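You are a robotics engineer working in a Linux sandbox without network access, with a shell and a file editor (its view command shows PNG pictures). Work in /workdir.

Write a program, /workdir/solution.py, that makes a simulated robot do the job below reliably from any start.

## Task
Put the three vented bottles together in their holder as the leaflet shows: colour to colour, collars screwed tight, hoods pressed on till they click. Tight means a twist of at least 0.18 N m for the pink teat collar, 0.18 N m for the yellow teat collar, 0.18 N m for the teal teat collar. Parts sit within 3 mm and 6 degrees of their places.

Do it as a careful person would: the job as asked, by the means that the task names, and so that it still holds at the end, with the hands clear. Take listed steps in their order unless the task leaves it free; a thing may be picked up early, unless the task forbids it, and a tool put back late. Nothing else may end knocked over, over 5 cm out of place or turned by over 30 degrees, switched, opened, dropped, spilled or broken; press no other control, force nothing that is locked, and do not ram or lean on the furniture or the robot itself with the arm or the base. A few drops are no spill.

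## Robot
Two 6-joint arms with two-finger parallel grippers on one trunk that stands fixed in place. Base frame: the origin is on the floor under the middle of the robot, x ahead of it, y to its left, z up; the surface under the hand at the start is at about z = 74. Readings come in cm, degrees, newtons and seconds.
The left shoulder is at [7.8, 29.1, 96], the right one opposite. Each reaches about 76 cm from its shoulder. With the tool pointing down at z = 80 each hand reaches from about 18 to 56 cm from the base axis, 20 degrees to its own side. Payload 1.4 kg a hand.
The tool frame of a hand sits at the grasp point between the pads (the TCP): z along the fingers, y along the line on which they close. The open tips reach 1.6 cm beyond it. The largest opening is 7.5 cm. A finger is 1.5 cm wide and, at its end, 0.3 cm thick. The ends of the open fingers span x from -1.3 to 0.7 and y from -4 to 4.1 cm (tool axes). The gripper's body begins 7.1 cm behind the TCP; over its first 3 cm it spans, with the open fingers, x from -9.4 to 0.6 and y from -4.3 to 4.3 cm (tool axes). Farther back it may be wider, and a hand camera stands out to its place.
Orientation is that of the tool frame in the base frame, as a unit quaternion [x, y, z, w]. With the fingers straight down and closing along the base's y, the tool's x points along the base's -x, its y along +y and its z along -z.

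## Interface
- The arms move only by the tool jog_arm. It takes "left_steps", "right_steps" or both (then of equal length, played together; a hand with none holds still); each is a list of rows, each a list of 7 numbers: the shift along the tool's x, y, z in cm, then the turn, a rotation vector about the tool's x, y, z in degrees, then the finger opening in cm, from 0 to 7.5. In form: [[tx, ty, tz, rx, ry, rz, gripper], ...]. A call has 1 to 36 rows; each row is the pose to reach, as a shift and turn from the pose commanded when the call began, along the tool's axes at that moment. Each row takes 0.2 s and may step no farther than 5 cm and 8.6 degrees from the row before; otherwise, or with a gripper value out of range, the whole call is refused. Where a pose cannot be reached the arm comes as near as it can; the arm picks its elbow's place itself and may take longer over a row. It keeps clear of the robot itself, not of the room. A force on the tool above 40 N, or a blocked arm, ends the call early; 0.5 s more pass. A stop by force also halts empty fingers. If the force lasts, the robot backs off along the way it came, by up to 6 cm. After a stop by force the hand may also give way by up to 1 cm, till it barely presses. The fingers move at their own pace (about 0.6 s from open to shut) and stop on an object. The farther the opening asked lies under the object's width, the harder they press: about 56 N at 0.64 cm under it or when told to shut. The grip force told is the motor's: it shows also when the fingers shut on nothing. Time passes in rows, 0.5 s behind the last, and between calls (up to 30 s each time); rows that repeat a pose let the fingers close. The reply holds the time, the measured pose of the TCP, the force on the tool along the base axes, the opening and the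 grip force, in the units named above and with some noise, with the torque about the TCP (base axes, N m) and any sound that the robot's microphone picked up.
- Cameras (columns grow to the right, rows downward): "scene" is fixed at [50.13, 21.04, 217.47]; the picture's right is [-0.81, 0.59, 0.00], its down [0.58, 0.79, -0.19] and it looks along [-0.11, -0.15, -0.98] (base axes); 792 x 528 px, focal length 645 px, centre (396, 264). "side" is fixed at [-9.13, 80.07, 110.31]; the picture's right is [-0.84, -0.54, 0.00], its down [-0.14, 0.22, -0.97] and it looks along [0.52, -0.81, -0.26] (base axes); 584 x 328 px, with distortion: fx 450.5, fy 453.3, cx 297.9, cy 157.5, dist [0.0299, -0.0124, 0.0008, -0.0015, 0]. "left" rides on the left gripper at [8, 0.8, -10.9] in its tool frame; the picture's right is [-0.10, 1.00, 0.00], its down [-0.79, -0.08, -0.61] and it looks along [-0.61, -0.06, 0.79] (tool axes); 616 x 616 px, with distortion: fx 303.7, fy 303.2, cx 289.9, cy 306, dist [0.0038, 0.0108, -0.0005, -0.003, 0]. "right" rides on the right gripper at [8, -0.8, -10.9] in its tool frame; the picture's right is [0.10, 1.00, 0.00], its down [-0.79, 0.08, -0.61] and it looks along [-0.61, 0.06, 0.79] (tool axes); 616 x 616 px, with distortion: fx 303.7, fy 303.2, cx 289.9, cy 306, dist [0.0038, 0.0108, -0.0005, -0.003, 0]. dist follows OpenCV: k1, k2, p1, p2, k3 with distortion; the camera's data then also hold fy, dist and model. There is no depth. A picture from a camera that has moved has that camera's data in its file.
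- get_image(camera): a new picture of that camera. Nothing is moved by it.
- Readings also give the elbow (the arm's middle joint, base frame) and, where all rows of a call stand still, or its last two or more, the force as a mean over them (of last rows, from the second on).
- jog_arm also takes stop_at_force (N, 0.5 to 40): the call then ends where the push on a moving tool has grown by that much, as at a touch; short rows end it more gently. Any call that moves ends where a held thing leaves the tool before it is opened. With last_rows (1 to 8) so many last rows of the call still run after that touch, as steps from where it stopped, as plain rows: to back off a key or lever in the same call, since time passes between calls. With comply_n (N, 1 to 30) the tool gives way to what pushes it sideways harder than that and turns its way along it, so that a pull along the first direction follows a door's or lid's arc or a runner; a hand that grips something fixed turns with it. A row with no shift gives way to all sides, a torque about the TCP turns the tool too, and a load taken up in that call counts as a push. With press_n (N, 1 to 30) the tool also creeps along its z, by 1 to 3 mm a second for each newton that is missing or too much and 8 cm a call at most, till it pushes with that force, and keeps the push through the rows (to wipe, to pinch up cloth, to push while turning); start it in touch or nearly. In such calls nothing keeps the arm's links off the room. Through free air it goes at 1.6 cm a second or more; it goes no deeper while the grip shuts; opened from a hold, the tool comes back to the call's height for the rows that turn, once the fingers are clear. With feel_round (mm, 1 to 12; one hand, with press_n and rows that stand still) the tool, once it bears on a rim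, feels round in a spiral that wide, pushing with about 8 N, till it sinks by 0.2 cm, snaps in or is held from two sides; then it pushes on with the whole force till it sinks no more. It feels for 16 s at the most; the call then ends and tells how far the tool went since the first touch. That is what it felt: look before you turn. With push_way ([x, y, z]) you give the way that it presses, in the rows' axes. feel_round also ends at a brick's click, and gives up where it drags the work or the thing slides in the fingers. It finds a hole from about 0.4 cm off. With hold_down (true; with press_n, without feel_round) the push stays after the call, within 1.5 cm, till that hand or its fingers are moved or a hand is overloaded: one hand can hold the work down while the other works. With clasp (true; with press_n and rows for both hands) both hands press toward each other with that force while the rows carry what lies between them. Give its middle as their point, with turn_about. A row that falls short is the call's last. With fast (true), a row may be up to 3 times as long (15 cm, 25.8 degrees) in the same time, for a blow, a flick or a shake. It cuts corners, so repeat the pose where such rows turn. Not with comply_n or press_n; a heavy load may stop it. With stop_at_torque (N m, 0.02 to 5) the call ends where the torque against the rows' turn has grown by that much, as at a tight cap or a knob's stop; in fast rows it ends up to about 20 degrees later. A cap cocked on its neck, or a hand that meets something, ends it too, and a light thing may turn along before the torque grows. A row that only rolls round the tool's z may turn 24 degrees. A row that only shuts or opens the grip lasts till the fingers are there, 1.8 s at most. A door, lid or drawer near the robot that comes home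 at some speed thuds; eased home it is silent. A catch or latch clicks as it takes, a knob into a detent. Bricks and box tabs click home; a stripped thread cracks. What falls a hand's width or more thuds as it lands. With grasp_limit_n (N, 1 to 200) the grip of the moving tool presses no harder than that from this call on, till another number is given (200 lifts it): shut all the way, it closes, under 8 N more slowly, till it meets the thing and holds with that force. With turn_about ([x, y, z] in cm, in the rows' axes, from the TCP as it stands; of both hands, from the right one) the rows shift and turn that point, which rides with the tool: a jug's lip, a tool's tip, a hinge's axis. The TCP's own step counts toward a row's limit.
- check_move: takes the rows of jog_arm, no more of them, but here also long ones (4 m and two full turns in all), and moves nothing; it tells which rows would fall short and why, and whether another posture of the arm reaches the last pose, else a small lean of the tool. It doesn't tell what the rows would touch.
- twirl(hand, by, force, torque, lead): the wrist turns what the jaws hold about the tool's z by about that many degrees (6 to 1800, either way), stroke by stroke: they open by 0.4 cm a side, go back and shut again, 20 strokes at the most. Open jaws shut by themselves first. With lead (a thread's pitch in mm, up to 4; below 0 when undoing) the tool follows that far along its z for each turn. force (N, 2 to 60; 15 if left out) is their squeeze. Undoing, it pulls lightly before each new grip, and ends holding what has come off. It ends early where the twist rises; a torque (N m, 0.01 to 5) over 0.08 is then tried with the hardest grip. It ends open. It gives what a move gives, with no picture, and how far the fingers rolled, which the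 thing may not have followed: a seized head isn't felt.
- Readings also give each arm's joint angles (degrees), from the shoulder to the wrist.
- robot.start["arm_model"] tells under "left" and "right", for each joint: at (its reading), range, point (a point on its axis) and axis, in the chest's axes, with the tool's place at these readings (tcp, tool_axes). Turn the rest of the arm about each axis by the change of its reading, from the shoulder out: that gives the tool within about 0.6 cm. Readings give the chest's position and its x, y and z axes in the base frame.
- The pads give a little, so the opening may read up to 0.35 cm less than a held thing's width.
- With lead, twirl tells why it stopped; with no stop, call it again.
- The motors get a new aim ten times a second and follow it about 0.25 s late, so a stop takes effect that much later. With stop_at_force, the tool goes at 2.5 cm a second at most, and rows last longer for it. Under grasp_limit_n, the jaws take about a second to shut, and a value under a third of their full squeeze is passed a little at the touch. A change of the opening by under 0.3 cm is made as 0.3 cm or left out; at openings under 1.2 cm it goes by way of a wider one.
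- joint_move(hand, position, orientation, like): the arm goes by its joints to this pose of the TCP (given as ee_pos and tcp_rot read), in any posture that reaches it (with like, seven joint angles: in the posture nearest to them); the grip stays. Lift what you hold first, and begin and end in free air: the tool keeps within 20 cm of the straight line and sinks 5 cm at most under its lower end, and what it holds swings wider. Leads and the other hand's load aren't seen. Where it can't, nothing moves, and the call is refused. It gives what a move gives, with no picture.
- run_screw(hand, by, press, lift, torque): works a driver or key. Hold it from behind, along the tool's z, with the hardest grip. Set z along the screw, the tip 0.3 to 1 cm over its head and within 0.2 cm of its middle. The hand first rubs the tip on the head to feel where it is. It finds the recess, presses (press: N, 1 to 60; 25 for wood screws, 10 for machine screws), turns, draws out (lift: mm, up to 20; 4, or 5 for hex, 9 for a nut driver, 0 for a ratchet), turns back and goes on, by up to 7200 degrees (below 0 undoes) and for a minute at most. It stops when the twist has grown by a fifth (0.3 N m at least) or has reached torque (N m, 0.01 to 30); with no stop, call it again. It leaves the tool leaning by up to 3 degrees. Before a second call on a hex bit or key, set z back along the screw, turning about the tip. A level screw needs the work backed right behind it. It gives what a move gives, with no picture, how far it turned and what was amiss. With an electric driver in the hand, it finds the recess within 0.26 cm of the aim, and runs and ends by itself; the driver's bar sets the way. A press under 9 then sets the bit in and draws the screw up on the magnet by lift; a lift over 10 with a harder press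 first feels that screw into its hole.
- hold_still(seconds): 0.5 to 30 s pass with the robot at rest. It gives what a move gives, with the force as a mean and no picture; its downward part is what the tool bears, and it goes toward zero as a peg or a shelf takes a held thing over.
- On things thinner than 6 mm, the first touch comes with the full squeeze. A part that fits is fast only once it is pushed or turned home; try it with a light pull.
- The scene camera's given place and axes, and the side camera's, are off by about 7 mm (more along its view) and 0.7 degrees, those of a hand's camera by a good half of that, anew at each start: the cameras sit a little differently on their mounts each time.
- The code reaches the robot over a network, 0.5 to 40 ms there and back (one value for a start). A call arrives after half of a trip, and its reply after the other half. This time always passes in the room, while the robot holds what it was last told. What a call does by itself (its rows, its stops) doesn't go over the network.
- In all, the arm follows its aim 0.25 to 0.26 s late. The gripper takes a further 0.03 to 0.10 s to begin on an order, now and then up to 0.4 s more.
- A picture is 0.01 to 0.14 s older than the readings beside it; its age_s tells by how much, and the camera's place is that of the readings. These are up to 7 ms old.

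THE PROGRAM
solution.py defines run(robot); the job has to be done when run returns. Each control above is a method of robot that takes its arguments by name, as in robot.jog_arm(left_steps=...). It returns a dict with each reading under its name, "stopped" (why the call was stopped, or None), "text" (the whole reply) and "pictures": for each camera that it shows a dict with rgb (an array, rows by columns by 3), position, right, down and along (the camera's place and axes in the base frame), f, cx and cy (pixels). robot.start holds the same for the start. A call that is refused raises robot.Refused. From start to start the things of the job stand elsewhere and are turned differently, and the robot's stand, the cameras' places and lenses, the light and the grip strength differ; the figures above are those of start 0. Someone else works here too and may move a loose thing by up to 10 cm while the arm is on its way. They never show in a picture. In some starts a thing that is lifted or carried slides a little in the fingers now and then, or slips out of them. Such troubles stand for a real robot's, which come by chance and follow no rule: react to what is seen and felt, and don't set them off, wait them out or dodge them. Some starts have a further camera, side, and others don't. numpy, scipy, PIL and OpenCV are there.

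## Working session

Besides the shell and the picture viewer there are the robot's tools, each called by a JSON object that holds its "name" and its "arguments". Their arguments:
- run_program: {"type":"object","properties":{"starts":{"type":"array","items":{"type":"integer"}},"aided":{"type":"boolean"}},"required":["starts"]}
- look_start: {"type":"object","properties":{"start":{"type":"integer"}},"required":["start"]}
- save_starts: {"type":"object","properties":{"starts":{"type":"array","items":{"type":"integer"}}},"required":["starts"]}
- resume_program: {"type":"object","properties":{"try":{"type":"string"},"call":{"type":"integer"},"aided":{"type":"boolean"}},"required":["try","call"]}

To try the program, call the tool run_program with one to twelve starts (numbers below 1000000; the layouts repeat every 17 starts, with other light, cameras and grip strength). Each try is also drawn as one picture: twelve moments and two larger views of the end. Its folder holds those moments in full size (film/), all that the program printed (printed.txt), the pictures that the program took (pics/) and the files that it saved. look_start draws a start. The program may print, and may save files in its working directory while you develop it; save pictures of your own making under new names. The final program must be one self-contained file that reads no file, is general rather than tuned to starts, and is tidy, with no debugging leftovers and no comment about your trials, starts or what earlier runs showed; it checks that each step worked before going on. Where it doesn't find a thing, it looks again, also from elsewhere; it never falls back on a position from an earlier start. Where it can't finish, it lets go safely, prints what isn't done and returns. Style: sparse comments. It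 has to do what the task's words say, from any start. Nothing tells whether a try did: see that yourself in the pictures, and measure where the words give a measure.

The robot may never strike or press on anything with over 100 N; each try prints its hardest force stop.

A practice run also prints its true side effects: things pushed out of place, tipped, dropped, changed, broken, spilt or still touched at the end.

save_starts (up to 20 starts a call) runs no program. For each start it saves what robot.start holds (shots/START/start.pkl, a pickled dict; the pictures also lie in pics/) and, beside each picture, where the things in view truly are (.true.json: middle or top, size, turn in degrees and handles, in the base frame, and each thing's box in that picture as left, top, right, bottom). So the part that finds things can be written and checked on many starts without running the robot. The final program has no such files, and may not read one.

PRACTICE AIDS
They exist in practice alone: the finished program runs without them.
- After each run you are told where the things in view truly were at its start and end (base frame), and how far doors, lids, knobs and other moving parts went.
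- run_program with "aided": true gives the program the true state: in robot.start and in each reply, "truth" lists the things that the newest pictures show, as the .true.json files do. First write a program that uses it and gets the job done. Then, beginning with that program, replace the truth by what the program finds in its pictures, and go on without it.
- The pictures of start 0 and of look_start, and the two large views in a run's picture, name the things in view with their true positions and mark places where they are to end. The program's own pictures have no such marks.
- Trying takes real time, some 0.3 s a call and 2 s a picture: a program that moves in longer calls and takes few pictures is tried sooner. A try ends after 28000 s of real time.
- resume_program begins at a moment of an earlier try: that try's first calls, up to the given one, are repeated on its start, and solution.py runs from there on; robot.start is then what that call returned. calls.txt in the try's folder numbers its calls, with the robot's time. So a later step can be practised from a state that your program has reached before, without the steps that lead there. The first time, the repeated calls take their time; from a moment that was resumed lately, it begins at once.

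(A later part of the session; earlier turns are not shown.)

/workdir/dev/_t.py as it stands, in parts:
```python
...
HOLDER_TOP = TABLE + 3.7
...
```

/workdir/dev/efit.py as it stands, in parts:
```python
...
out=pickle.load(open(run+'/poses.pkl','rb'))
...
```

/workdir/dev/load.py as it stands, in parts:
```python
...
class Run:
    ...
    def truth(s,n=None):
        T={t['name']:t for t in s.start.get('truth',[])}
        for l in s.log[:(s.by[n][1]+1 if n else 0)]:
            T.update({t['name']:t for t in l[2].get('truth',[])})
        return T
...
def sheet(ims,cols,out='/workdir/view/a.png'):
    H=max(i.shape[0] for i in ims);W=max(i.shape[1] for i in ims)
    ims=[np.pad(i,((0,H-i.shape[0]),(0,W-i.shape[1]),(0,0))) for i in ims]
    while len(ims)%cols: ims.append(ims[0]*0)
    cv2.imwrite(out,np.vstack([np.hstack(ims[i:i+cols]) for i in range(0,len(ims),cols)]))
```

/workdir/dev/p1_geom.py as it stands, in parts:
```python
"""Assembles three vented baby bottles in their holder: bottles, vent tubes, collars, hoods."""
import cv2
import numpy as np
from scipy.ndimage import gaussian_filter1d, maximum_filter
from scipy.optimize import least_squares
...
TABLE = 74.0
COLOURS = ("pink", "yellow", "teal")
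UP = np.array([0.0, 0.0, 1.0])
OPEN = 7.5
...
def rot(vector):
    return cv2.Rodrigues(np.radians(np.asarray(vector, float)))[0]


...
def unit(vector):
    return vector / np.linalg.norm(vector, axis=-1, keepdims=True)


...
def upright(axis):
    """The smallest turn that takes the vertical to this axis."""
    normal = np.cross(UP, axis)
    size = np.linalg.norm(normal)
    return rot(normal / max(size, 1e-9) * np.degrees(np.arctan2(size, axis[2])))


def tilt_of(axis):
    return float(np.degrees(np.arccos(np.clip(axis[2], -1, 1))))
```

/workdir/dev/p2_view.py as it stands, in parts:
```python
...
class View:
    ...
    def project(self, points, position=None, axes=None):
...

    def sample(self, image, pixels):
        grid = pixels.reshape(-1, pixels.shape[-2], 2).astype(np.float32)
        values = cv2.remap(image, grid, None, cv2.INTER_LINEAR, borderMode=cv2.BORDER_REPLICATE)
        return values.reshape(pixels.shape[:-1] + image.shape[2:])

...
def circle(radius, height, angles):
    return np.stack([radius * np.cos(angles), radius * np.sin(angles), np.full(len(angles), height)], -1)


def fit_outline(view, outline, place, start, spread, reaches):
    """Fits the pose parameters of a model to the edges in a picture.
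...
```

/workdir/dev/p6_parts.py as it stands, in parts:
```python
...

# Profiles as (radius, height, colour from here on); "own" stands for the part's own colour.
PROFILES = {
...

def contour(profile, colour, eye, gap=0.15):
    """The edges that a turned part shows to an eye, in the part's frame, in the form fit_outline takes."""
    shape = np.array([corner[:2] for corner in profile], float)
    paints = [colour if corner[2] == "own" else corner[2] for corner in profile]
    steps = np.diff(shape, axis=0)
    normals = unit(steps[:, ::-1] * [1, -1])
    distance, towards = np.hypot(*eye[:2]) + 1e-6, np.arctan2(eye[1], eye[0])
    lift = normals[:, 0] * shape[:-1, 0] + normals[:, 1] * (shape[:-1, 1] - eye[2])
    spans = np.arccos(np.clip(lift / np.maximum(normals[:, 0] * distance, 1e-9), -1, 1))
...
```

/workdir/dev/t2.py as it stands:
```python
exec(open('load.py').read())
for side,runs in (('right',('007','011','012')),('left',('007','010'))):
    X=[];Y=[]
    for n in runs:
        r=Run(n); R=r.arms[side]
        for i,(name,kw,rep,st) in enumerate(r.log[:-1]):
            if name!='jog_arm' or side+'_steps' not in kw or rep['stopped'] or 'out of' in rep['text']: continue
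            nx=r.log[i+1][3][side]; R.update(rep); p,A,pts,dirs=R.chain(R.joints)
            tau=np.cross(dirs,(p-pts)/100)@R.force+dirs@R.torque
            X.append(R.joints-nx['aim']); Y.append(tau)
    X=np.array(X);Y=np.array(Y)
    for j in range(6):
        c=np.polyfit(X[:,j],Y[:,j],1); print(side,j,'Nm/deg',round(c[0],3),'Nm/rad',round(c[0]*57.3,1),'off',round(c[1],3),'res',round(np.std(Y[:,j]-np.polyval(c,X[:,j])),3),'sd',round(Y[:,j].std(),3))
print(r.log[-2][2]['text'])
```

```bash
cd /workdir/dev; mkdir -p old; cp p*.py old/; mv e[0-9]*.py efit.py fing*.py fr.py hfit.py kin0.py pfit.py t1.py t2.py vis0.py _t.py base.py col.py summ.py old/ 2>/dev/null
python3 - <<'E'
s=open('p6_parts.py').read()
head=s[:s.index('# Profiles as')]
body=s[s.index('def contour('):]
kinds='''class Kind(NamedTuple):
    profile: list  # (radius, height, paint from here on); "own" stands for the part's own colour
    rest: float  # height of its foot where it waits
    seat: float  # height of its foot once it is set in place
    rim: float  # height of what its foot has to pass over on the way there
    pinch: float  # where it is gripped, above its foot
    opening: float
    squeeze: float
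    width: float


BOTTLE = Kind([(0, 0, "pale"), (2.35, 0, "pale"), (2.42, 0.3, "pale"), (2.42, 5.45, "own"), (2.42, 7.68, "pale"),
               (2.42, 7.8, "pale"), (1.77, 8.78, "pale"), (1.77, 10.3, "pale"), (0, 10.3, "pale")],
              TABLE, TABLE + 1.1, HOLDER_TOP, 6.4, OPEN, 25, 4.6)
VENT = Kind([(0, 0, "own"), (0.36, 0, "own"), (0.36, 6.0, "own"), (1.2, 7.6, "own"), (1.2, 8.48, "own"),
             (1.71, 8.48, "own"), (1.71, 8.67, "own"), (0.9, 8.67, "own"), (0.9, 10.04, "own"), (0, 10.04, "own")],
            TABLE + 1.2, TABLE + 3.0, TABLE + 11.5, 9.55, 3.6, 18, 1.66)
COLLAR = Kind([(0, 0, "own"), (2.23, 0, "own"), (2.23, 1.32, "own"), (1.96, 1.42, "own"), (1.96, 2.0, "own"),
               (1.43, 2.0, "pale"), (1.49, 2.56, "pale"), (1.34, 3.13, "pale"), (0.52, 3.98, "pale"),
               (0.61, 4.73, "pale"), (0.41, 5.13, "pale"), (0, 5.13, "pale")],
              TABLE, TABLE + 10.85, TABLE + 13.1, 1.0, 7.0, 30, 4.35)
HOOD = Kind([(0, 0, "own"), (2.21, 0, "own"), (2.17, 2.35, "own"), (1.79, 4.06, "own"), (1.32, 4.5, "own"),
             (0, 4.5, "own")],
            TABLE, TABLE + 11.7, TABLE + 15.5, 1.6, 7.0, 25, 4.25)
KINDS = {"bottle": BOTTLE, "vent": VENT, "collar": COLLAR, "hood": HOOD}
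STAND_TOP = TABLE + 9.7


class Part:
    def __init__(self, name, colour):
        self.name, self.colour = name, colour
        self.paint = "blue" if name == "vent" else colour
        self.foot, self.axis = None, UP
        self.placed = False

    def __str__(self):
        return f"vent for the {self.colour} bottle" if self.kind is VENT else f"{self.colour} {self.name}"

    @property
    def kind(self):
        return KINDS[self.name]

    @property
    def radius(self):
        return max(corner[0] for corner in self.kind.profile)

    @property
    def height(self):
        return self.kind.profile[-1][1]

    def point(self, height):
        return self.foot + height * self.axis

    def at(self, foot, axis=UP):
        other = copy.copy(self)
        other.foot, other.axis = np.array(foot, float), axis
        return other


'''
tail='''

def slices(view, part):
    """The part as convex patches of the picture, the farthest first, each with its paint."""
    angles, axes = np.radians(np.arange(0, 360, 20)), upright(part.axis)
    profile = part.kind.profile
    rings = view.project(np.array([circle(radius, height, angles) for radius, height, _ in profile]) @ axes.T + part.foot)
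    patches = [(cv2.convexHull(np.round(8 * rings[k:k + 2]).astype(np.int32).reshape(-1, 2)), profile[k][2])
               for k in range(len(profile) - 1) if profile[k + 1][1] > profile[k][1]]
    return patches if (view.position - part.point(part.height / 2)) @ part.axis > 0 else patches[::-1]


def painted(view, part):
    """Rows and columns of the pixels in which the part shows its own colour."""
    patches = slices(view, part)
    corners = np.concatenate([patch for patch, _ in patches]).reshape(-1, 2) // 8
    low, high = np.clip(corners.min(0), 0, view.size - 1), np.clip(corners.max(0) + 2, 1, view.size)
    canvas = np.zeros(np.maximum(high - low, 1)[::-1], np.uint8)
    for patch, paint in patches:
        cv2.fillConvexPoly(canvas, patch - 8 * low.astype(np.int32), int(paint == "own"), shift=3)
    rows, columns = np.nonzero(canvas)
    clear = view.hidden[rows + low[1], columns + low[0]] == 0
    return rows[clear] + low[1], columns[clear] + low[0]


def behind(view, parts):
    """The same picture, with all that these parts hide masked out."""
    view = copy.copy(view)
    mask = np.zeros_like(view.hidden)
    for part in parts:
        if (part.point(part.height / 2) - view.position) @ view.axes[:, 2] > 6:
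            for patch, _ in slices(view, part):
                cv2.fillConvexPoly(mask, patch, 1, shift=3)
    view.hidden = np.maximum(view.hidden, cv2.dilate(mask, np.ones((5, 5))))
    return view


def fit_part(view, part, spread, frame=np.eye(3), lowest=0.0, reaches=(12, 7, 4, 2, 2)):
    """Refines a part's pose by shifts along the frame's axes and turns about its first two.

    Edges below the lowest height are left out. Returns the moved part and how well it matches, from 0 to 1.
    """
    pivot, facing = part.point(part.kind.pinch), upright(part.axis)

    def pose(x):
        axes = rot(frame[:, :2] @ x[3:]) @ facing
        return pivot + frame @ x[:3] - part.kind.pinch * axes[:, 2], axes

    def outline(x):
        foot, axes = pose(x)
        edges = contour(part.kind.profile, part.paint, axes.T @ (view.position - foot))
        keeps = [edge[0] @ axes[2] + foot[2] > lowest for edge in edges]
        return [(*(array[keep] for array in edge[:3]), edge[3]) for edge, keep in zip(edges, keeps) if keep.any()]

    def place(x, points):
        foot, axes = pose(x)
        return view.project(points @ axes.T + foot)

    x, _, matched, shown = fit_outline(view, outline, place, np.zeros(5), spread, reaches)
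    foot, axes = pose(x)
    moved = part.at(foot, axes[:, 2])
    patch = view.maps[part.paint][painted(view, moved)]
    filled = patch.mean() if len(patch) > 10 else 0.0
    return moved, matched * min(1, shown / 0.35) * min(1, filled / 0.6)


def blobs(view, paint):
    """Patches of one colour, as the rows and columns of their pixels."""
    mask = ((view.maps[paint] > 0.5) & (view.hidden == 0)).astype(np.uint8)
    count, labels, stats, _ = cv2.connectedComponentsWithStats(cv2.morphologyEx(mask, cv2.MORPH_CLOSE, np.ones((3, 3))))
    return [np.nonzero(labels == k) for k in range(1, count) if stats[k, cv2.CC_STAT_AREA] >= 25]


def match(view, part, blob, level):
    """Slides a part over the table until its colour covers a blob; returns it and how far the two overlap."""
    def spot(pixels):
        return view.ground(np.array([pixels[1].mean(), pixels[0].mean()]), level)

    target = spot(blob)
    if target is None:
        return part, 0.0
    part = part.at(np.r_[target[:2] - part.axis[:2] * part.height / 2, part.foot[2]], part.axis)
    for _ in range(3):
        pixels = painted(view, part)
        at = spot(pixels) if 0.25 < len(pixels[0]) / len(blob[0]) < 5 else None
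        if at is None:
            return part, 0.0
        part = part.at(part.foot + target - at, part.axis)
    pixels = painted(view, part)
    common = len(np.intersect1d(pixels[0] * 4096 + pixels[1], blob[0] * 4096 + blob[1], assume_unique=True))
    return part, common / (len(pixels[0]) + len(blob[0]) - common)


def standing(view, part):
    """All the places where a part like this one is seen to wait upright, with the quality of each match."""
    found = []
    lowest = STAND_TOP if part.kind is VENT else 0.0
    for blob in blobs(view, part.paint):
        guess, overlap = match(view, part.at([0, 0, part.kind.rest]), blob, part.kind.rest + part.kind.pinch)
        if overlap > 0.2 and 12 < guess.foot[0] < 75 and abs(guess.foot[1]) < 60:
            scale = view.focal[0] / np.linalg.norm(guess.foot - view.position)
            reaches = np.maximum(scale * np.array([1.0, 0.6, 0.3, 0, 0]), 2)
            found.append(fit_part(view, guess, [2, 2, 0.1, 0.5, 0.5], lowest=lowest, reaches=reaches))
    return found
'''
open('p6_parts.py','w').write(head+kinds+body+tail)
s=open('p1_geom.py').read()
s=s.replace('import cv2\n','import copy\nfrom typing import NamedTuple\n\nimport cv2\n').replace('gaussian_filter1d, maximum_filter','gaussian_filter1d')
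s=s.replace('''    normal = np.cross(UP, axis)
    size = np.linalg.norm(normal)
    return rot(normal / max(size, 1e-9) * np.degrees(np.arctan2(size, axis[2])))''','''    return rot(unit(np.array([-axis[1], axis[0] + 1e-12, 0])) * tilt_of(axis))''')
open('p1_geom.py','w').write(s)
s=open('p2_view.py').read()
s=s.replace('''    def sample(self, image''','''    def ground(self, pixel, height):
        """Where the ray through a pixel comes down to this height, or None."""
        ray = self.axes @ np.r_[(pixel - self.centre) / self.focal, 1]
        return self.position + ray * (height - self.position[2]) / ray[2] if unit(ray)[2] < -0.2 else None

    def sample(self, image''')
open('p2_view.py','w').write(s)
E
cat > t_det.py <<'E'
exec(open('/workdir/dev/load.py').read())
import time
r=Run('006'); T=r.truth()
names={'bottle':'vented bottle','collar':'teat collar','hood':'bottle hood'}
tr=[t for t in r.start['truth']] if 'truth' in r.start else []
alltruth=[t for l in r.log for t in l[2].get('truth',[])]+tr
for n in sorted(r.by):
    v=r.view(n); t0=time.time(); out=[]
    for name in KINDS:
        for c in (COLOURS if name!='vent' else ('pink',)):
            for p,q in standing(v,Part(name,c)):
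                c_=[t for t in alltruth if (t['name']==f'{c} {names.get(name)}' if name!='vent' else t['name']=='vent tube')]
                e=min([np.hypot(*(p.foot[:2]-t['centre'][:2])) for t in c_]+[99])
                if q>0.15 or e<2: out.append(f"{'' if e<2 else '!!'}{c[0]}{name} q{q:.2f} e{e:.1f}")
    print(n,r.by[n][0][-9:-4],f'{time.time()-t0:.1f}s',*out,sep=' | ')
E
python3 t_det.py
```

```text
3 | scene | 0.6s | !!pbottle q0.22 e54.6 | !!ybottle q0.21 e36.7 | !!tbottle q0.21 e62.6 | pvent q0.61 e0.2 | pvent q0.62 e0.1 | pvent q0.62 e0.1 | pcollar q0.58 e1.3 | !!pcollar q0.59 e22.1 | !!ycollar q0.50 e27.0 | ycollar q0.60 e1.1 | tcollar q0.61 e1.2 | !!tcollar q0.57 e20.6 | !!phood q0.46 e23.9 | phood q1.00 e0.9 | !!phood q0.21 e22.7 | !!phood q0.23 e34.4 | yhood q1.00 e1.3 | !!yhood q0.37 e28.2 | !!thood q0.37 e22.8 | thood q1.00 e1.1 | !!thood q0.17 e12.8
5 | _left | 1.0s | !!pbottle q0.17 e49.0 | !!pbottle q0.25 e35.3 | !!tbottle q0.25 e56.9 | pcollar q0.32 e0.2 | !!pcollar q0.50 e23.1 | !!pcollar q0.16 e62.6 | !!pcollar q0.39 e51.9 | ycollar q0.89 e0.2 | !!ycollar q0.28 e38.1 | tcollar q0.88 e0.2 | !!tcollar q0.43 e22.4 | !!tcollar q0.23 e39.8 | !!phood q0.46 e23.1 | phood q1.00 e0.1 | !!phood q0.37 e27.8 | !!yhood q0.23 e27.8 | !!yhood q0.22 e30.8 | !!thood q0.16 e21.6 | thood q1.00 e0.2
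8 | _left | 1.1s | !!pbottle q0.16 e38.9 | !!ybottle q0.19 e31.2 | !!ybottle q0.17 e39.8 | !!tbottle q0.37 e54.8 | !!tbottle q0.38 e54.8 | !!pcollar q0.19 e59.9 | !!pcollar q0.27 e23.0 | !!pcollar q0.47 e53.6 | ycollar q0.90 e0.1 | !!ycollar q0.36 e42.0 | !!ycollar q0.22 e29.4 | tcollar q0.95 e0.1 | !!tcollar q0.26 e49.5 | !!tcollar q0.44 e43.0 | phood q0.88 e0.1 | !!phood q0.17 e39.4 | !!phood q0.59 e29.3 | !!yhood q0.16 e28.4 | !!yhood q0.23 e31.4 | yhood q1.00 e0.1 | !!thood q0.18 e21.4 | !!thood q0.16 e19.3
10 | _left | 0.6s | !!tbottle q0.31 e59.6 | !!pcollar q0.24 e23.5 | !!pcollar q0.34 e54.9 | !!tcollar q0.22 e22.8 | !!tcollar q0.38 e42.3 | phood q0.99 e0.2 | !!phood q0.48 e30.2 | thood q1.00 e0.3 | !!thood q0.48 e20.6
12 | _left | 0.6s | pbottle q0.73 e0.6 | !!pbottle q0.23 e38.3 | !!pcollar q0.30 e23.4 | !!pcollar q0.23 e63.3 | !!pcollar q0.43 e54.3 | !!pcollar q0.16 e66.8 | !!ycollar q0.25 e40.3 | !!tcollar q0.28 e41.4 | phood q1.00 e0.2 | !!phood q0.57 e29.6 | !!yhood q0.45 e34.6 | !!thood q0.39 e19.3 | !!thood q0.41 e19.3
15 | _left | 0.7s | !!pbottle q0.16 e38.9 | !!tbottle q0.27 e55.6 | !!pcollar q0.37 e22.6 | !!pcollar q0.43 e52.8 | ycollar q0.93 e0.2 | !!ycollar q0.33 e40.7 | tcollar q0.59 e0.2 | !!tcollar q0.44 e41.8 | phood q0.85 e0.1 | !!phood q0.22 e39.0 | !!phood q0.47 e28.7 | !!yhood q0.54 e27.4 | !!yhood q0.32 e31.6 | !!thood q0.69 e21.9 | !!thood q0.20 e18.4
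17 | _left | 0.7s | !!pbottle q0.18 e37.8 | !!pbottle q0.18 e47.6 | !!tbottle q0.21 e49.8 | !!tbottle q0.15 e62.2 | !!tbottle q0.28 e57.3 | !!pcollar q0.46 e49.1 | !!pcollar q0.34 e21.9 | pcollar q0.61 e0.2 | !!ycollar q0.35 e36.5 | ycollar q0.82 e0.2 | !!tcollar q0.33 e46.1 | !!tcollar q0.29 e37.7 | !!tcollar q0.50 e21.6 | tcollar q0.90 e0.2 | !!phood q0.66 e26.0 | phood q0.87 e0.1 | !!phood q0.34 e22.9 | !!yhood q0.56 e30.2 | !!yhood q0.37 e27.5 | !!thood q0.50 e28.0 | !!thood q0.33 e15.5 | thood q0.88 e0.2 | !!thood q0.15 e20.4
20 | _left | 0.7s | !!ybottle q0.16 e40.4 | !!tbottle q0.32 e61.0 | !!tbottle q0.24 e54.1 | !!pcollar q0.27 e49.8 | !!pcollar q0.36 e22.2 | !!ycollar q0.36 e44.0 | !!ycollar q0.25 e38.0 | !!ycollar q0.35 e32.1 | !!tcollar q0.60 e39.0 | !!tcollar q0.27 e21.9 | tcollar q0.85 e0.1 | !!phood q0.29 e26.4 | phood q0.84 e0.1 | !!yhood q0.24 e28.8 | yhood q0.97 e0.1 | !!thood q0.35 e29.0 | !!thood q0.52 e15.5 | thood q1.00 e0.1 | !!thood q0.20 e20.9
22 | _left | 1.0s | !!pbottle q0.27 e37.2 | !!tbottle q0.41 e58.9 | !!pcollar q0.17 e61.9 | !!pcollar q0.26 e22.9 | ycollar q0.93 e0.1 | !!ycollar q0.16 e32.5 | tcollar q0.69 e0.2 | !!tcollar q0.67 e21.6 | phood q0.72 e0.0 | !!phood q0.62 e34.1 | !!yhood q0.39 e33.2 | yhood q0.92 e0.2 | thood q1.00 e0.2
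24 | _left | 1.0s | pbottle q0.40 e0.1 | !!pbottle q0.22 e47.9 | !!pbottle q0.19 e35.6 | !!pbottle q0.25 e37.2 | !!pbottle q0.15 e38.6 | !!tbottle q0.24 e55.1 | !!pcollar q0.25 e58.3 | pcollar q0.54 e0.2 | !!pcollar q0.52 e23.1 | !!pcollar q0.16 e64.4 | !!pcollar q0.51 e52.9 | ycollar q0.91 e0.3 | !!ycollar q0.31 e40.5 | tcollar q0.94 e0.2 | !!tcollar q0.34 e22.6 | !!tcollar q0.39 e42.0 | !!phood q0.60 e23.1 | phood q0.96 e0.2 | !!phood q0.49 e28.6 | !!yhood q0.15 e37.9 | !!yhood q0.21 e27.9 | !!yhood q0.15 e31.0 | !!thood q0.17 e21.8 | thood q1.00 e0.3 | !!thood q0.17 e18.6
28 | right | 0.7s | pbottle q0.80 e0.4 | ybottle q0.39 e0.4 | tbottle q0.30 e0.4 | !!pcollar q0.30 e23.8 | !!pcollar q0.28 e54.8 | !!pcollar q0.31 e63.2 | !!pcollar q0.20 e67.0 | !!ycollar q0.23 e43.4 | !!ycollar q0.47 e39.7 | !!tcollar q0.27 e41.9 | !!tcollar q0.34 e73.3 | phood q1.00 e0.1 | !!phood q0.40 e30.3 | !!phood q0.18 e48.2 | !!yhood q0.40 e34.8 | !!thood q0.42 e20.0 | !!thood q0.20 e72.3
31 | right | 0.7s | pbottle q0.78 e0.5 | !!pbottle q0.15 e36.0 | ybottle q0.39 e0.4 | !!ybottle q0.27 e45.3 | tbottle q0.42 e0.4 | !!pcollar q0.30 e57.7 | !!pcollar q0.21 e65.7 | !!ycollar q0.38 e46.0 | !!ycollar q0.27 e43.2 | !!tcollar q0.47 e77.0 | !!phood q0.53 e32.4 | !!phood q0.16 e48.6 | !!phood q0.16 e43.6 | !!yhood q0.23 e69.5 | !!yhood q0.38 e35.0 | !!thood q0.60 e76.2
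33 | right | 0.7s | pbottle q0.37 e0.5 | ybottle q0.37 e0.6 | pvent q0.77 e0.8 | !!pcollar q0.19 e83.5 | !!pcollar q0.27 e66.0 | !!ycollar q0.26 e47.2 | !!tcollar q0.23 e57.2 | !!phood q0.23 e52.9 | !!yhood q0.20 e58.2 | !!thood q0.39 e38.0
36 | right | 0.7s | pbottle q0.81 e0.5 | !!pbottle q0.20 e31.0 | !!pbottle q0.25 e34.1 | ybottle q0.33 e0.5 | tbottle q0.35 e0.6 | !!tbottle q0.15 e47.4 | !!tbottle q0.29 e50.5 | !!pcollar q0.33 e56.2 | !!pcollar q0.21 e64.9 | !!pcollar q0.43 e69.5 | !!ycollar q0.44 e45.5 | !!ycollar q0.29 e42.1 | !!tcollar q0.54 e76.3 | !!tcollar q0.28 e53.1 | !!phood q0.55 e31.4 | !!phood q0.17 e47.8 | !!yhood q0.23 e69.1 | !!yhood q0.38 e34.6 | !!thood q0.83 e75.9
38 | right | 0.9s | pbottle q0.75 e0.2 | !!pbottle q0.23 e38.0 | !!pbottle q0.26 e38.9 | !!pbottle q0.21 e29.8 | !!pbottle q0.19 e37.4 | !!ybottle q0.19 e46.4 | !!tbottle q0.34 e59.6 | !!pcollar q0.43 e62.6 | !!pcollar q0.25 e23.5 | !!pcollar q0.45 e55.0 | !!tcollar q0.24 e22.8 | !!tcollar q0.46 e42.5 | !!phood q0.31 e47.1 | phood q0.99 e0.2 | !!phood q0.68 e30.5 | !!phood q0.21 e41.4 | thood q0.92 e0.3 | !!thood q0.46 e20.7
41 | right | 0.5s | !!pbottle q0.16 e38.0 | pbottle q0.82 e0.6 | ybottle q0.52 e0.4 | !!tbottle q0.19 e54.7 | !!ycollar q0.22 e50.0 | !!phood q0.58 e36.0 | !!phood q0.26 e56.1 | !!yhood q0.26 e72.6
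43 | right | 0.8s | pbottle q0.82 e0.5 | ybottle q0.55 e0.3 | tbottle q0.44 e0.4 | !!tbottle q0.44 e51.4 | !!pcollar q0.26 e24.4 | !!pcollar q0.41 e55.9 | !!pcollar q0.24 e65.5 | !!pcollar q0.16 e69.9 | !!ycollar q0.26 e44.9 | !!ycollar q0.44 e41.7 | !!tcollar q0.34 e44.8 | !!tcollar q0.32 e75.2 | !!tcollar q0.26 e53.9 | phood q1.00 e0.0 | !!phood q0.40 e31.1 | !!phood q0.29 e50.6 | !!yhood q0.37 e35.9 | !!thood q0.36 e21.4 | !!thood q0.26 e74.0
48 | right | 0.6s | !!pbottle q0.25 e38.8 | !!ybottle q0.17 e46.5 | !!tbottle q0.31 e61.0 | !!pcollar q0.26 e24.8 | !!pcollar q0.17 e49.8 | !!pcollar q0.38 e60.7 | ycollar q0.72 e0.1 | !!ycollar q0.42 e45.7 | !!tcollar q0.22 e22.8 | phood q0.96 e0.1 | !!phood q0.57 e37.7 | !!yhood q0.34 e26.8 | !!yhood q0.56 e40.7 | thood q0.70 e0.2 | !!thood q0.56 e24.3
51 | right | 0.3s | !!pcollar q0.16 e25.1 | !!tcollar q0.19 e24.9 | phood q0.94 e0.2 | thood q0.75 e0.3
53 | right | 0.2s | !!pcollar q0.17 e23.1 | !!tcollar q0.16 e25.9 | phood q0.90 e0.2 | thood q0.80 e0.3
55 | right | 0.4s | !!pcollar q0.19 e25.0 | ycollar q0.73 e0.2 | !!ycollar q0.23 e27.9 | !!tcollar q0.15 e24.3 | phood q0.97 e0.2 | yhood q0.95 e0.2 | thood q0.77 e0.4
59 | right | 0.5s | pbottle q0.97 e0.9 | !!ybottle q0.20 e26.6 | !!pcollar q0.34 e24.3 | !!pcollar q0.28 e71.5 | ycollar q0.77 e0.2 | !!ycollar q0.31 e25.7 | tcollar q0.80 e0.2 | !!tcollar q0.24 e23.1 | phood q1.00 e0.3 | !!phood q0.24 e53.3 | !!yhood q0.43 e27.4 | !!yhood q0.31 e40.8 | !!thood q0.28 e22.0 | thood q0.93 e0.4
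61 | right | 0.4s | !!pcollar q0.35 e26.0 | ycollar q0.86 e0.2 | tcollar q0.87 e0.1 | !!tcollar q0.19 e23.4 | phood q0.99 e0.3 | !!yhood q0.35 e27.3 | !!thood q0.21 e22.8 | thood q0.99 e0.3
64 | right | 0.5s | !!pcollar q0.15 e25.6 | ycollar q0.77 e0.2 | !!ycollar q0.21 e33.0 | tcollar q0.83 e0.1 | !!tcollar q0.16 e27.7 | !!tcollar q0.51 e21.5 | phood q0.83 e0.3 | !!yhood q0.29 e27.4 | yhood q1.00 e0.2
66 | right | 0.5s | !!ybottle q0.17 e52.3 | !!pcollar q0.15 e25.6 | ycollar q0.77 e0.2 | !!ycollar q0.20 e33.0 | tcollar q0.84 e0.1 | !!tcollar q0.22 e28.0 | !!tcollar q0.51 e21.5 | phood q0.84 e0.3 | !!yhood q0.28 e27.4 | yhood q1.00 e0.2
71 | _left | 0.5s | ybottle q0.60 e0.2 | !!tbottle q0.23 e60.2 | pvent q0.73 e0.1 | pvent q0.70 e0.2 | !!tcollar q0.33 e39.4 | !!thood q0.23 e16.3
73 | _left | 0.6s | pbottle q0.77 e0.1 | ybottle q0.72 e0.3 | tbottle q0.66 e0.2 | pvent q0.26 e0.4 | !!pcollar q0.23 e58.0 | !!pcollar q0.30 e62.1
76 | _left | 0.7s | pbottle q0.80 e0.0 | !!pbottle q0.19 e31.4 | tbottle q0.72 e0.2 | !!pvent q0.16 e3.4 | !!pcollar q0.18 e43.6 | !!pcollar q0.22 e58.3 | !!ycollar q0.21 e21.0 | !!ycollar q0.45 e43.2 | !!tcollar q0.17 e65.5 | !!tcollar q0.21 e22.3 | !!thood q0.19 e20.6
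78 | _left | 0.9s | pbottle q0.85 e0.1 | !!pbottle q0.18 e35.2 | !!pbottle q0.28 e30.9 | ybottle q0.79 e0.2 | !!ybottle q0.18 e42.1 | pcollar q0.87 e2.0 | !!pcollar q0.51 e21.7 | !!pcollar q0.26 e51.7 | !!ycollar q0.15 e30.7 | !!ycollar q0.21 e20.4 | !!ycollar q0.21 e43.8 | !!ycollar q0.37 e33.1 | !!tcollar q0.34 e21.8 | !!tcollar q0.23 e42.6 | !!phood q0.36 e5.3 | !!phood q0.21 e28.2 | !!yhood q0.79 e3.3 | thood q0.99 e1.8
80 | _left | 0.6s | pbottle q0.83 e0.3 | ybottle q0.78 e0.3 | !!pvent q0.17 e5.4 | !!pvent q0.16 e5.9 | !!pcollar q0.56 e2.2 | !!pcollar q0.45 e21.7 | !!ycollar q0.27 e18.9 | ycollar q0.72 e1.3 | !!yhood q0.16 e53.8
84 | _left | 0.3s | !!ybottle q0.15 e45.2 | pvent q0.60 e0.2 | pvent q0.60 e0.2 | pvent q0.64 e0.2 | !!yhood q0.23 e41.4
86 | _left | 0.3s | !!ybottle q0.18 e48.8 | pvent q0.82 e0.1 | pvent q0.82 e0.1 | pvent q0.19 e1.2 | !!ycollar q0.20 e43.4
88 | _left | 0.2s | !!pvent q0.37 e5.3
91 | _left | 0.2s | !!pvent q0.16 e6.9 | !!pvent q0.17 e6.1 | !!pcollar q0.22 e48.7
```

```bash
cd /workdir/dev; cat > t_show.py <<'E'
exec(open('/workdir/dev/load.py').read())
r=Run('006')
ims=[]
for n in (71,73,86,88,91,59):
    v=r.view(n); im=np.ascontiguousarray(v.raw[...,::-1]).copy()
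    m=np.zeros_like(im)
    for c,col in (('pink',(180,100,255)),('yellow',(0,255,255)),('teal',(160,200,0)),('blue',(255,100,0))): m[v.maps[c]>0.5]=col
    m[v.hidden>0]=(60,60,60)
    ims.append(cv2.resize(np.hstack([im,m]),None,fx=.55,fy=.55,interpolation=cv2.INTER_AREA))
sheet(ims,2)
E
python3 t_show.py
```

```text
(no output)
```

View /workdir/view/a.png

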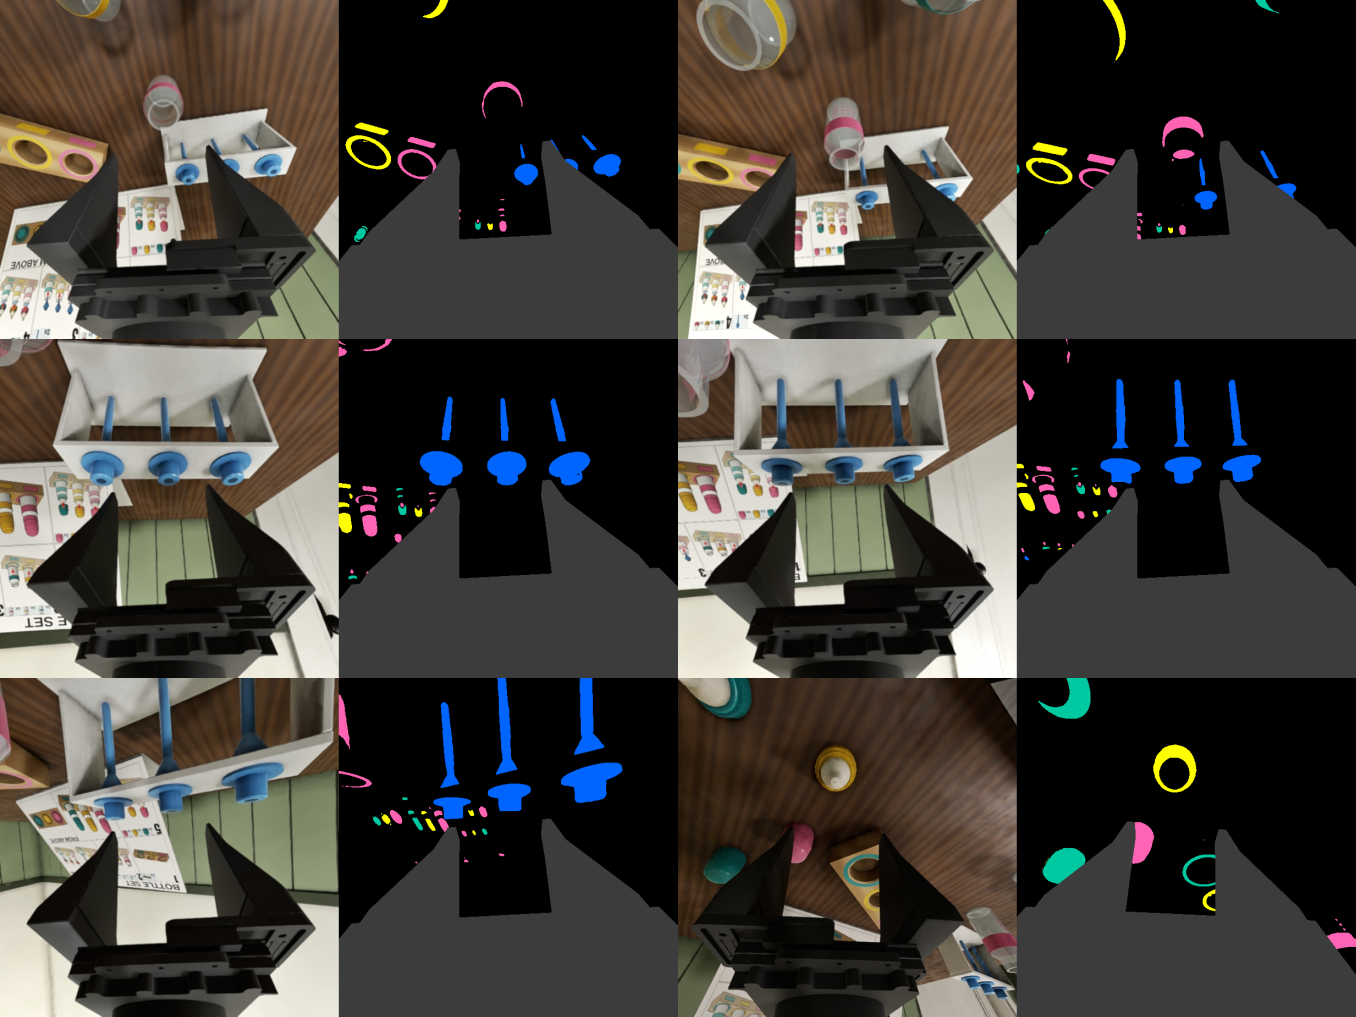

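```bash
cd /workdir/dev; python3 - <<'E'
s=open('p6_parts.py').read()
s=s.replace('''def slices(view, part):''','''def slices(view, part, lowest=0.0):''')
s=s.replace('''               for k in range(len(profile) - 1) if profile[k + 1][1] > profile[k][1]]''','''               for k in range(len(profile) - 1)
               if profile[k + 1][1] > profile[k][1] and part.point(profile[k + 1][1])[2] > lowest]''')
s=s.replace('''def painted(view, part):
    """Rows and columns of the pixels in which the part shows its own colour."""
    patches = slices(view, part)
''','''def painted(view, part, lowest=0.0):
    """Rows and columns of the pixels in which the part shows its own colour."""
    patches = slices(view, part, lowest) or slices(view, part)
''')
s=s.replace("painted(view, moved)]","painted(view, moved, lowest + 0.1)]")
i=s.index('def match(')
s=s[:i]+'''def overlap(first, second):
    common = len(np.intersect1d(first[0] * 4096 + first[1], second[0] * 4096 + second[1], assume_unique=True))
    return common / (len(first[0]) + len(second[0]) - common)


def cover(view, part, blob, lowest):
    """Slides a part sideways until its colour covers a blob; returns it and how far the two overlap."""
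    def spot(pixels):
        return view.ground(np.array([pixels[1].mean(), pixels[0].mean()]), part.point(part.kind.pinch)[2])

    target = spot(blob)
    if target is None or not (10 < target[0] < 78 and abs(target[1]) < 62):
        return part, 0.0
    part = part.at(target - part.axis * part.kind.pinch, part.axis)
    for _ in range(3):
        pixels = painted(view, part, lowest)
        at = spot(pixels) if 0.25 < len(pixels[0]) / len(blob[0]) < 5 else None
        if at is None:
            return part, 0.0
        part = part.at(part.foot + target - at, part.axis)
    return part, overlap(painted(view, part, lowest), blob)


def reaches_for(view, point, doubt):
    """How far to look for edges, in pixels, in each round of a fit that starts this many cm off."""
    scale = view.focal[0] / np.linalg.norm(point - view.position)
    return np.maximum(doubt * scale * np.array([1, 0.7, 0.4, 0.2, 0, 0]), 2)


def standing(view, part):
    """All the places where a part like this one is seen to wait upright, with the quality of each match."""
    found = []
    lowest = STAND_TOP + 0.05 if part.kind is VENT else 0.0
    for blob in blobs(view, part.paint):
        guess, share = cover(view, part.at([0, 0, part.kind.rest]), blob, lowest)
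        if share > 0.2:
            fitted, quality = fit_part(view, guess, [2, 2, 0.1, 0.5, 0.5], 0.9, lowest=lowest)
            found.append((fitted, quality * min(1, overlap(painted(view, fitted, lowest), blob) / 0.75)))
    return found
'''
s=s.replace("def fit_part(view, part, spread, frame=np.eye(3), lowest=0.0, reaches=(12, 7, 4, 2, 2)):","def fit_part(view, part, spread, doubt, frame=np.eye(3), lowest=0.0):")
s=s.replace("np.zeros(5), spread, reaches)","np.zeros(5), spread, reaches_for(view, pivot, doubt))")
s=s.replace("painted(view, moved, lowest + 0.1)]","painted(view, moved, lowest)]")
open('p6_parts.py','w').write(s)
E
sed -i 's/if q>0.15 or e<2/if q>0.3 or e<2/' t_det.py; python3 t_det.py
```

```text
3 | scene | 0.6s | pvent q0.61 e0.2 | pvent q0.62 e0.1 | pvent q0.62 e0.1 | pcollar q0.54 e1.3 | !!pcollar q0.34 e22.1 | ycollar q0.51 e1.1 | tcollar q0.58 e1.2 | !!tcollar q0.39 e20.6 | phood q1.00 e0.9 | yhood q1.00 e1.3 | thood q1.00 e1.1
5 | _left | 1.0s | pcollar q0.33 e0.2 | !!pcollar q0.45 e23.1 | ycollar q0.89 e0.2 | tcollar q0.88 e0.2 | !!phood q0.46 e23.1 | phood q1.00 e0.1 | !!phood q0.66 e42.4 | thood q1.00 e0.2
8 | _left | 1.1s | !!tbottle q0.37 e54.8 | !!tbottle q0.32 e54.8 | !!pcollar q0.32 e53.6 | ycollar q0.90 e0.1 | tcollar q0.95 e0.1 | phood q0.88 e0.1 | !!phood q0.53 e29.3 | yhood q1.00 e0.1 | !!thood q0.79 e33.0
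10 | _left | 0.6s | !!tbottle q0.32 e59.6 | pvent q0.70 e0.3 | !!tcollar q0.38 e42.3 | phood q0.99 e0.2 | !!phood q0.43 e30.2 | thood q1.00 e0.3 | !!thood q0.43 e20.6
12 | _left | 0.7s | pbottle q0.73 e0.6 | pvent q0.18 e1.9 | !!pcollar q0.32 e54.3 | phood q1.00 e0.2 | !!phood q0.62 e29.6 | !!phood q0.34 e48.1 | !!yhood q0.38 e34.5
15 | _left | 0.8s | ycollar q0.93 e0.2 | tcollar q0.58 e0.2 | phood q0.85 e0.1 | !!phood q0.45 e28.7 | !!yhood q0.34 e27.4 | !!thood q0.69 e21.9
17 | _left | 0.7s | !!pcollar q0.32 e49.1 | pcollar q0.61 e0.2 | ycollar q0.81 e0.2 | !!tcollar q0.34 e46.1 | !!tcollar q0.50 e21.6 | tcollar q0.90 e0.2 | !!phood q0.61 e26.0 | phood q0.87 e0.1 | !!thood q0.50 e28.0 | thood q0.88 e0.2
20 | _left | 0.7s | !!tcollar q0.41 e39.0 | tcollar q0.85 e0.1 | phood q0.82 e0.1 | yhood q0.97 e0.1 | !!thood q0.39 e15.5 | thood q1.00 e0.1
22 | _left | 1.1s | ycollar q0.94 e0.1 | tcollar q0.57 e0.2 | !!tcollar q0.67 e21.6 | phood q0.72 e0.0 | !!phood q0.57 e34.2 | !!yhood q0.34 e33.8 | yhood q0.92 e0.2 | thood q1.00 e0.2
24 | _left | 1.2s | pbottle q0.40 e0.1 | pcollar q0.55 e0.2 | !!pcollar q0.45 e23.1 | !!pcollar q0.33 e52.8 | ycollar q0.91 e0.3 | tcollar q0.94 e0.2 | !!phood q0.41 e22.7 | phood q0.96 e0.2 | !!phood q0.38 e28.7 | thood q1.00 e0.3
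28 | right | 0.7s | pbottle q0.80 e0.4 | ybottle q0.39 e0.4 | tbottle q0.28 e0.4 | !!ycollar q0.35 e39.7 | !!tcollar q0.34 e73.3 | phood q1.00 e0.1 | !!phood q0.37 e30.3 | !!phood q0.49 e47.9 | !!yhood q0.42 e34.2 | !!thood q0.31 e20.0
31 | right | 0.7s | pbottle q0.78 e0.5 | ybottle q0.39 e0.4 | tbottle q0.42 e0.4 | pvent q0.44 e0.3 | !!pcollar q0.37 e71.1 | !!ycollar q0.36 e46.1 | !!tcollar q0.47 e77.0 | !!phood q0.51 e32.4 | !!thood q0.45 e76.2
33 | right | 0.7s | pbottle q0.38 e0.5 | ybottle q0.37 e0.6 | pvent q0.33 e0.3 | !!thood q0.35 e38.0
36 | right | 0.7s | pbottle q0.81 e0.5 | ybottle q0.33 e0.5 | tbottle q0.35 e0.6 | !!pcollar q0.36 e69.5 | !!ycollar q0.44 e45.5 | !!tcollar q0.54 e76.3 | !!tcollar q0.50 e57.5 | !!phood q0.52 e31.4 | !!yhood q0.34 e34.6 | !!thood q0.83 e75.9
38 | right | 0.9s | pbottle q0.75 e0.2 | !!tbottle q0.35 e59.5 | pvent q0.85 e0.2 | pvent q0.74 e0.6 | !!pcollar q0.43 e62.6 | !!pcollar q0.30 e55.0 | !!tcollar q0.45 e42.5 | phood q0.99 e0.2 | !!phood q0.65 e30.5 | thood q0.92 e0.3 | !!thood q0.42 e20.6
41 | right | 0.7s | pbottle q0.82 e0.6 | ybottle q0.52 e0.4 | !!tcollar q0.31 e49.8 | !!phood q0.55 e36.0
43 | right | 0.8s | pbottle q0.82 e0.5 | ybottle q0.55 e0.3 | tbottle q0.37 e0.4 | !!tbottle q0.37 e51.4 | !!ycollar q0.34 e41.7 | !!tcollar q0.32 e75.2 | !!tcollar q0.31 e62.2 | phood q1.00 e0.0 | !!phood q0.35 e31.1 | !!thood q0.88 e39.8
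48 | right | 0.6s | !!pcollar q0.60 e59.5 | ycollar q0.73 e0.1 | !!ycollar q0.39 e44.1 | !!tcollar q0.33 e47.9 | phood q0.96 e0.1 | !!phood q0.37 e37.7 | !!yhood q0.64 e40.5 | thood q0.70 e0.2 | !!thood q0.50 e24.2
51 | right | 0.3s | phood q0.94 e0.2 | thood q0.77 e0.3
53 | right | 0.2s | phood q0.90 e0.2 | thood q0.80 e0.3
55 | right | 0.4s | ycollar q0.73 e0.2 | phood q0.97 e0.2 | yhood q0.95 e0.2 | thood q0.77 e0.4
59 | right | 0.4s | pbottle q0.97 e0.9 | ycollar q0.77 e0.2 | tcollar q0.80 e0.2 | phood q1.00 e0.3 | thood q0.93 e0.4
61 | right | 0.4s | ycollar q0.86 e0.2 | tcollar q0.87 e0.1 | phood q0.99 e0.3 | thood q0.99 e0.3
64 | right | 0.4s | ycollar q0.77 e0.2 | tcollar q0.84 e0.1 | !!tcollar q0.51 e21.5 | phood q0.83 e0.3 | yhood q1.00 e0.2
66 | right | 0.5s | ycollar q0.76 e0.2 | tcollar q0.84 e0.1 | !!tcollar q0.51 e21.5 | phood q0.84 e0.3 | yhood q1.00 e0.2
71 | _left | 0.5s | ybottle q0.60 e0.2 | pvent q0.72 e0.1 | pvent q0.00 e0.2 | pvent q0.70 e0.2
73 | _left | 0.6s | pbottle q0.77 e0.1 | ybottle q0.72 e0.3 | tbottle q0.66 e0.2 | pvent q0.83 e0.1 | pvent q0.82 e0.3
76 | _left | 0.7s | pbottle q0.80 e0.0 | tbottle q0.72 e0.2 | pvent q0.92 e0.2 | pvent q0.89 e0.5 | !!ycollar q0.57 e43.4
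78 | _left | 0.9s | pbottle q0.85 e0.1 | ybottle q0.79 e0.2 | pvent q0.77 e0.1 | pvent q0.61 e0.2 | !!pcollar q0.88 e2.0 | !!pcollar q0.45 e21.7 | !!phood q0.49 e22.1 | !!yhood q0.79 e3.4 | thood q0.98 e1.8
80 | _left | 0.5s | pbottle q0.83 e0.3 | ybottle q0.78 e0.3 | pvent q0.82 e0.1 | pvent q0.73 e0.3 | !!pcollar q0.56 e2.2 | !!pcollar q0.43 e21.7 | ycollar q0.73 e1.3
84 | _left | 0.4s | pvent q0.61 e0.2 | pvent q0.59 e0.2 | pvent q0.64 e0.2
86 | _left | 0.3s | pvent q0.80 e0.1 | pvent q0.82 e0.1 | pvent q0.77 e0.2
88 | _left | 0.2s | pvent q0.90 e0.2 | pvent q0.85 e0.0 | pvent q0.83 e0.0
91 | _left | 0.2s | pvent q0.76 e0.1 | pvent q0.79 e0.0 | pvent q0.90 e0.1
```

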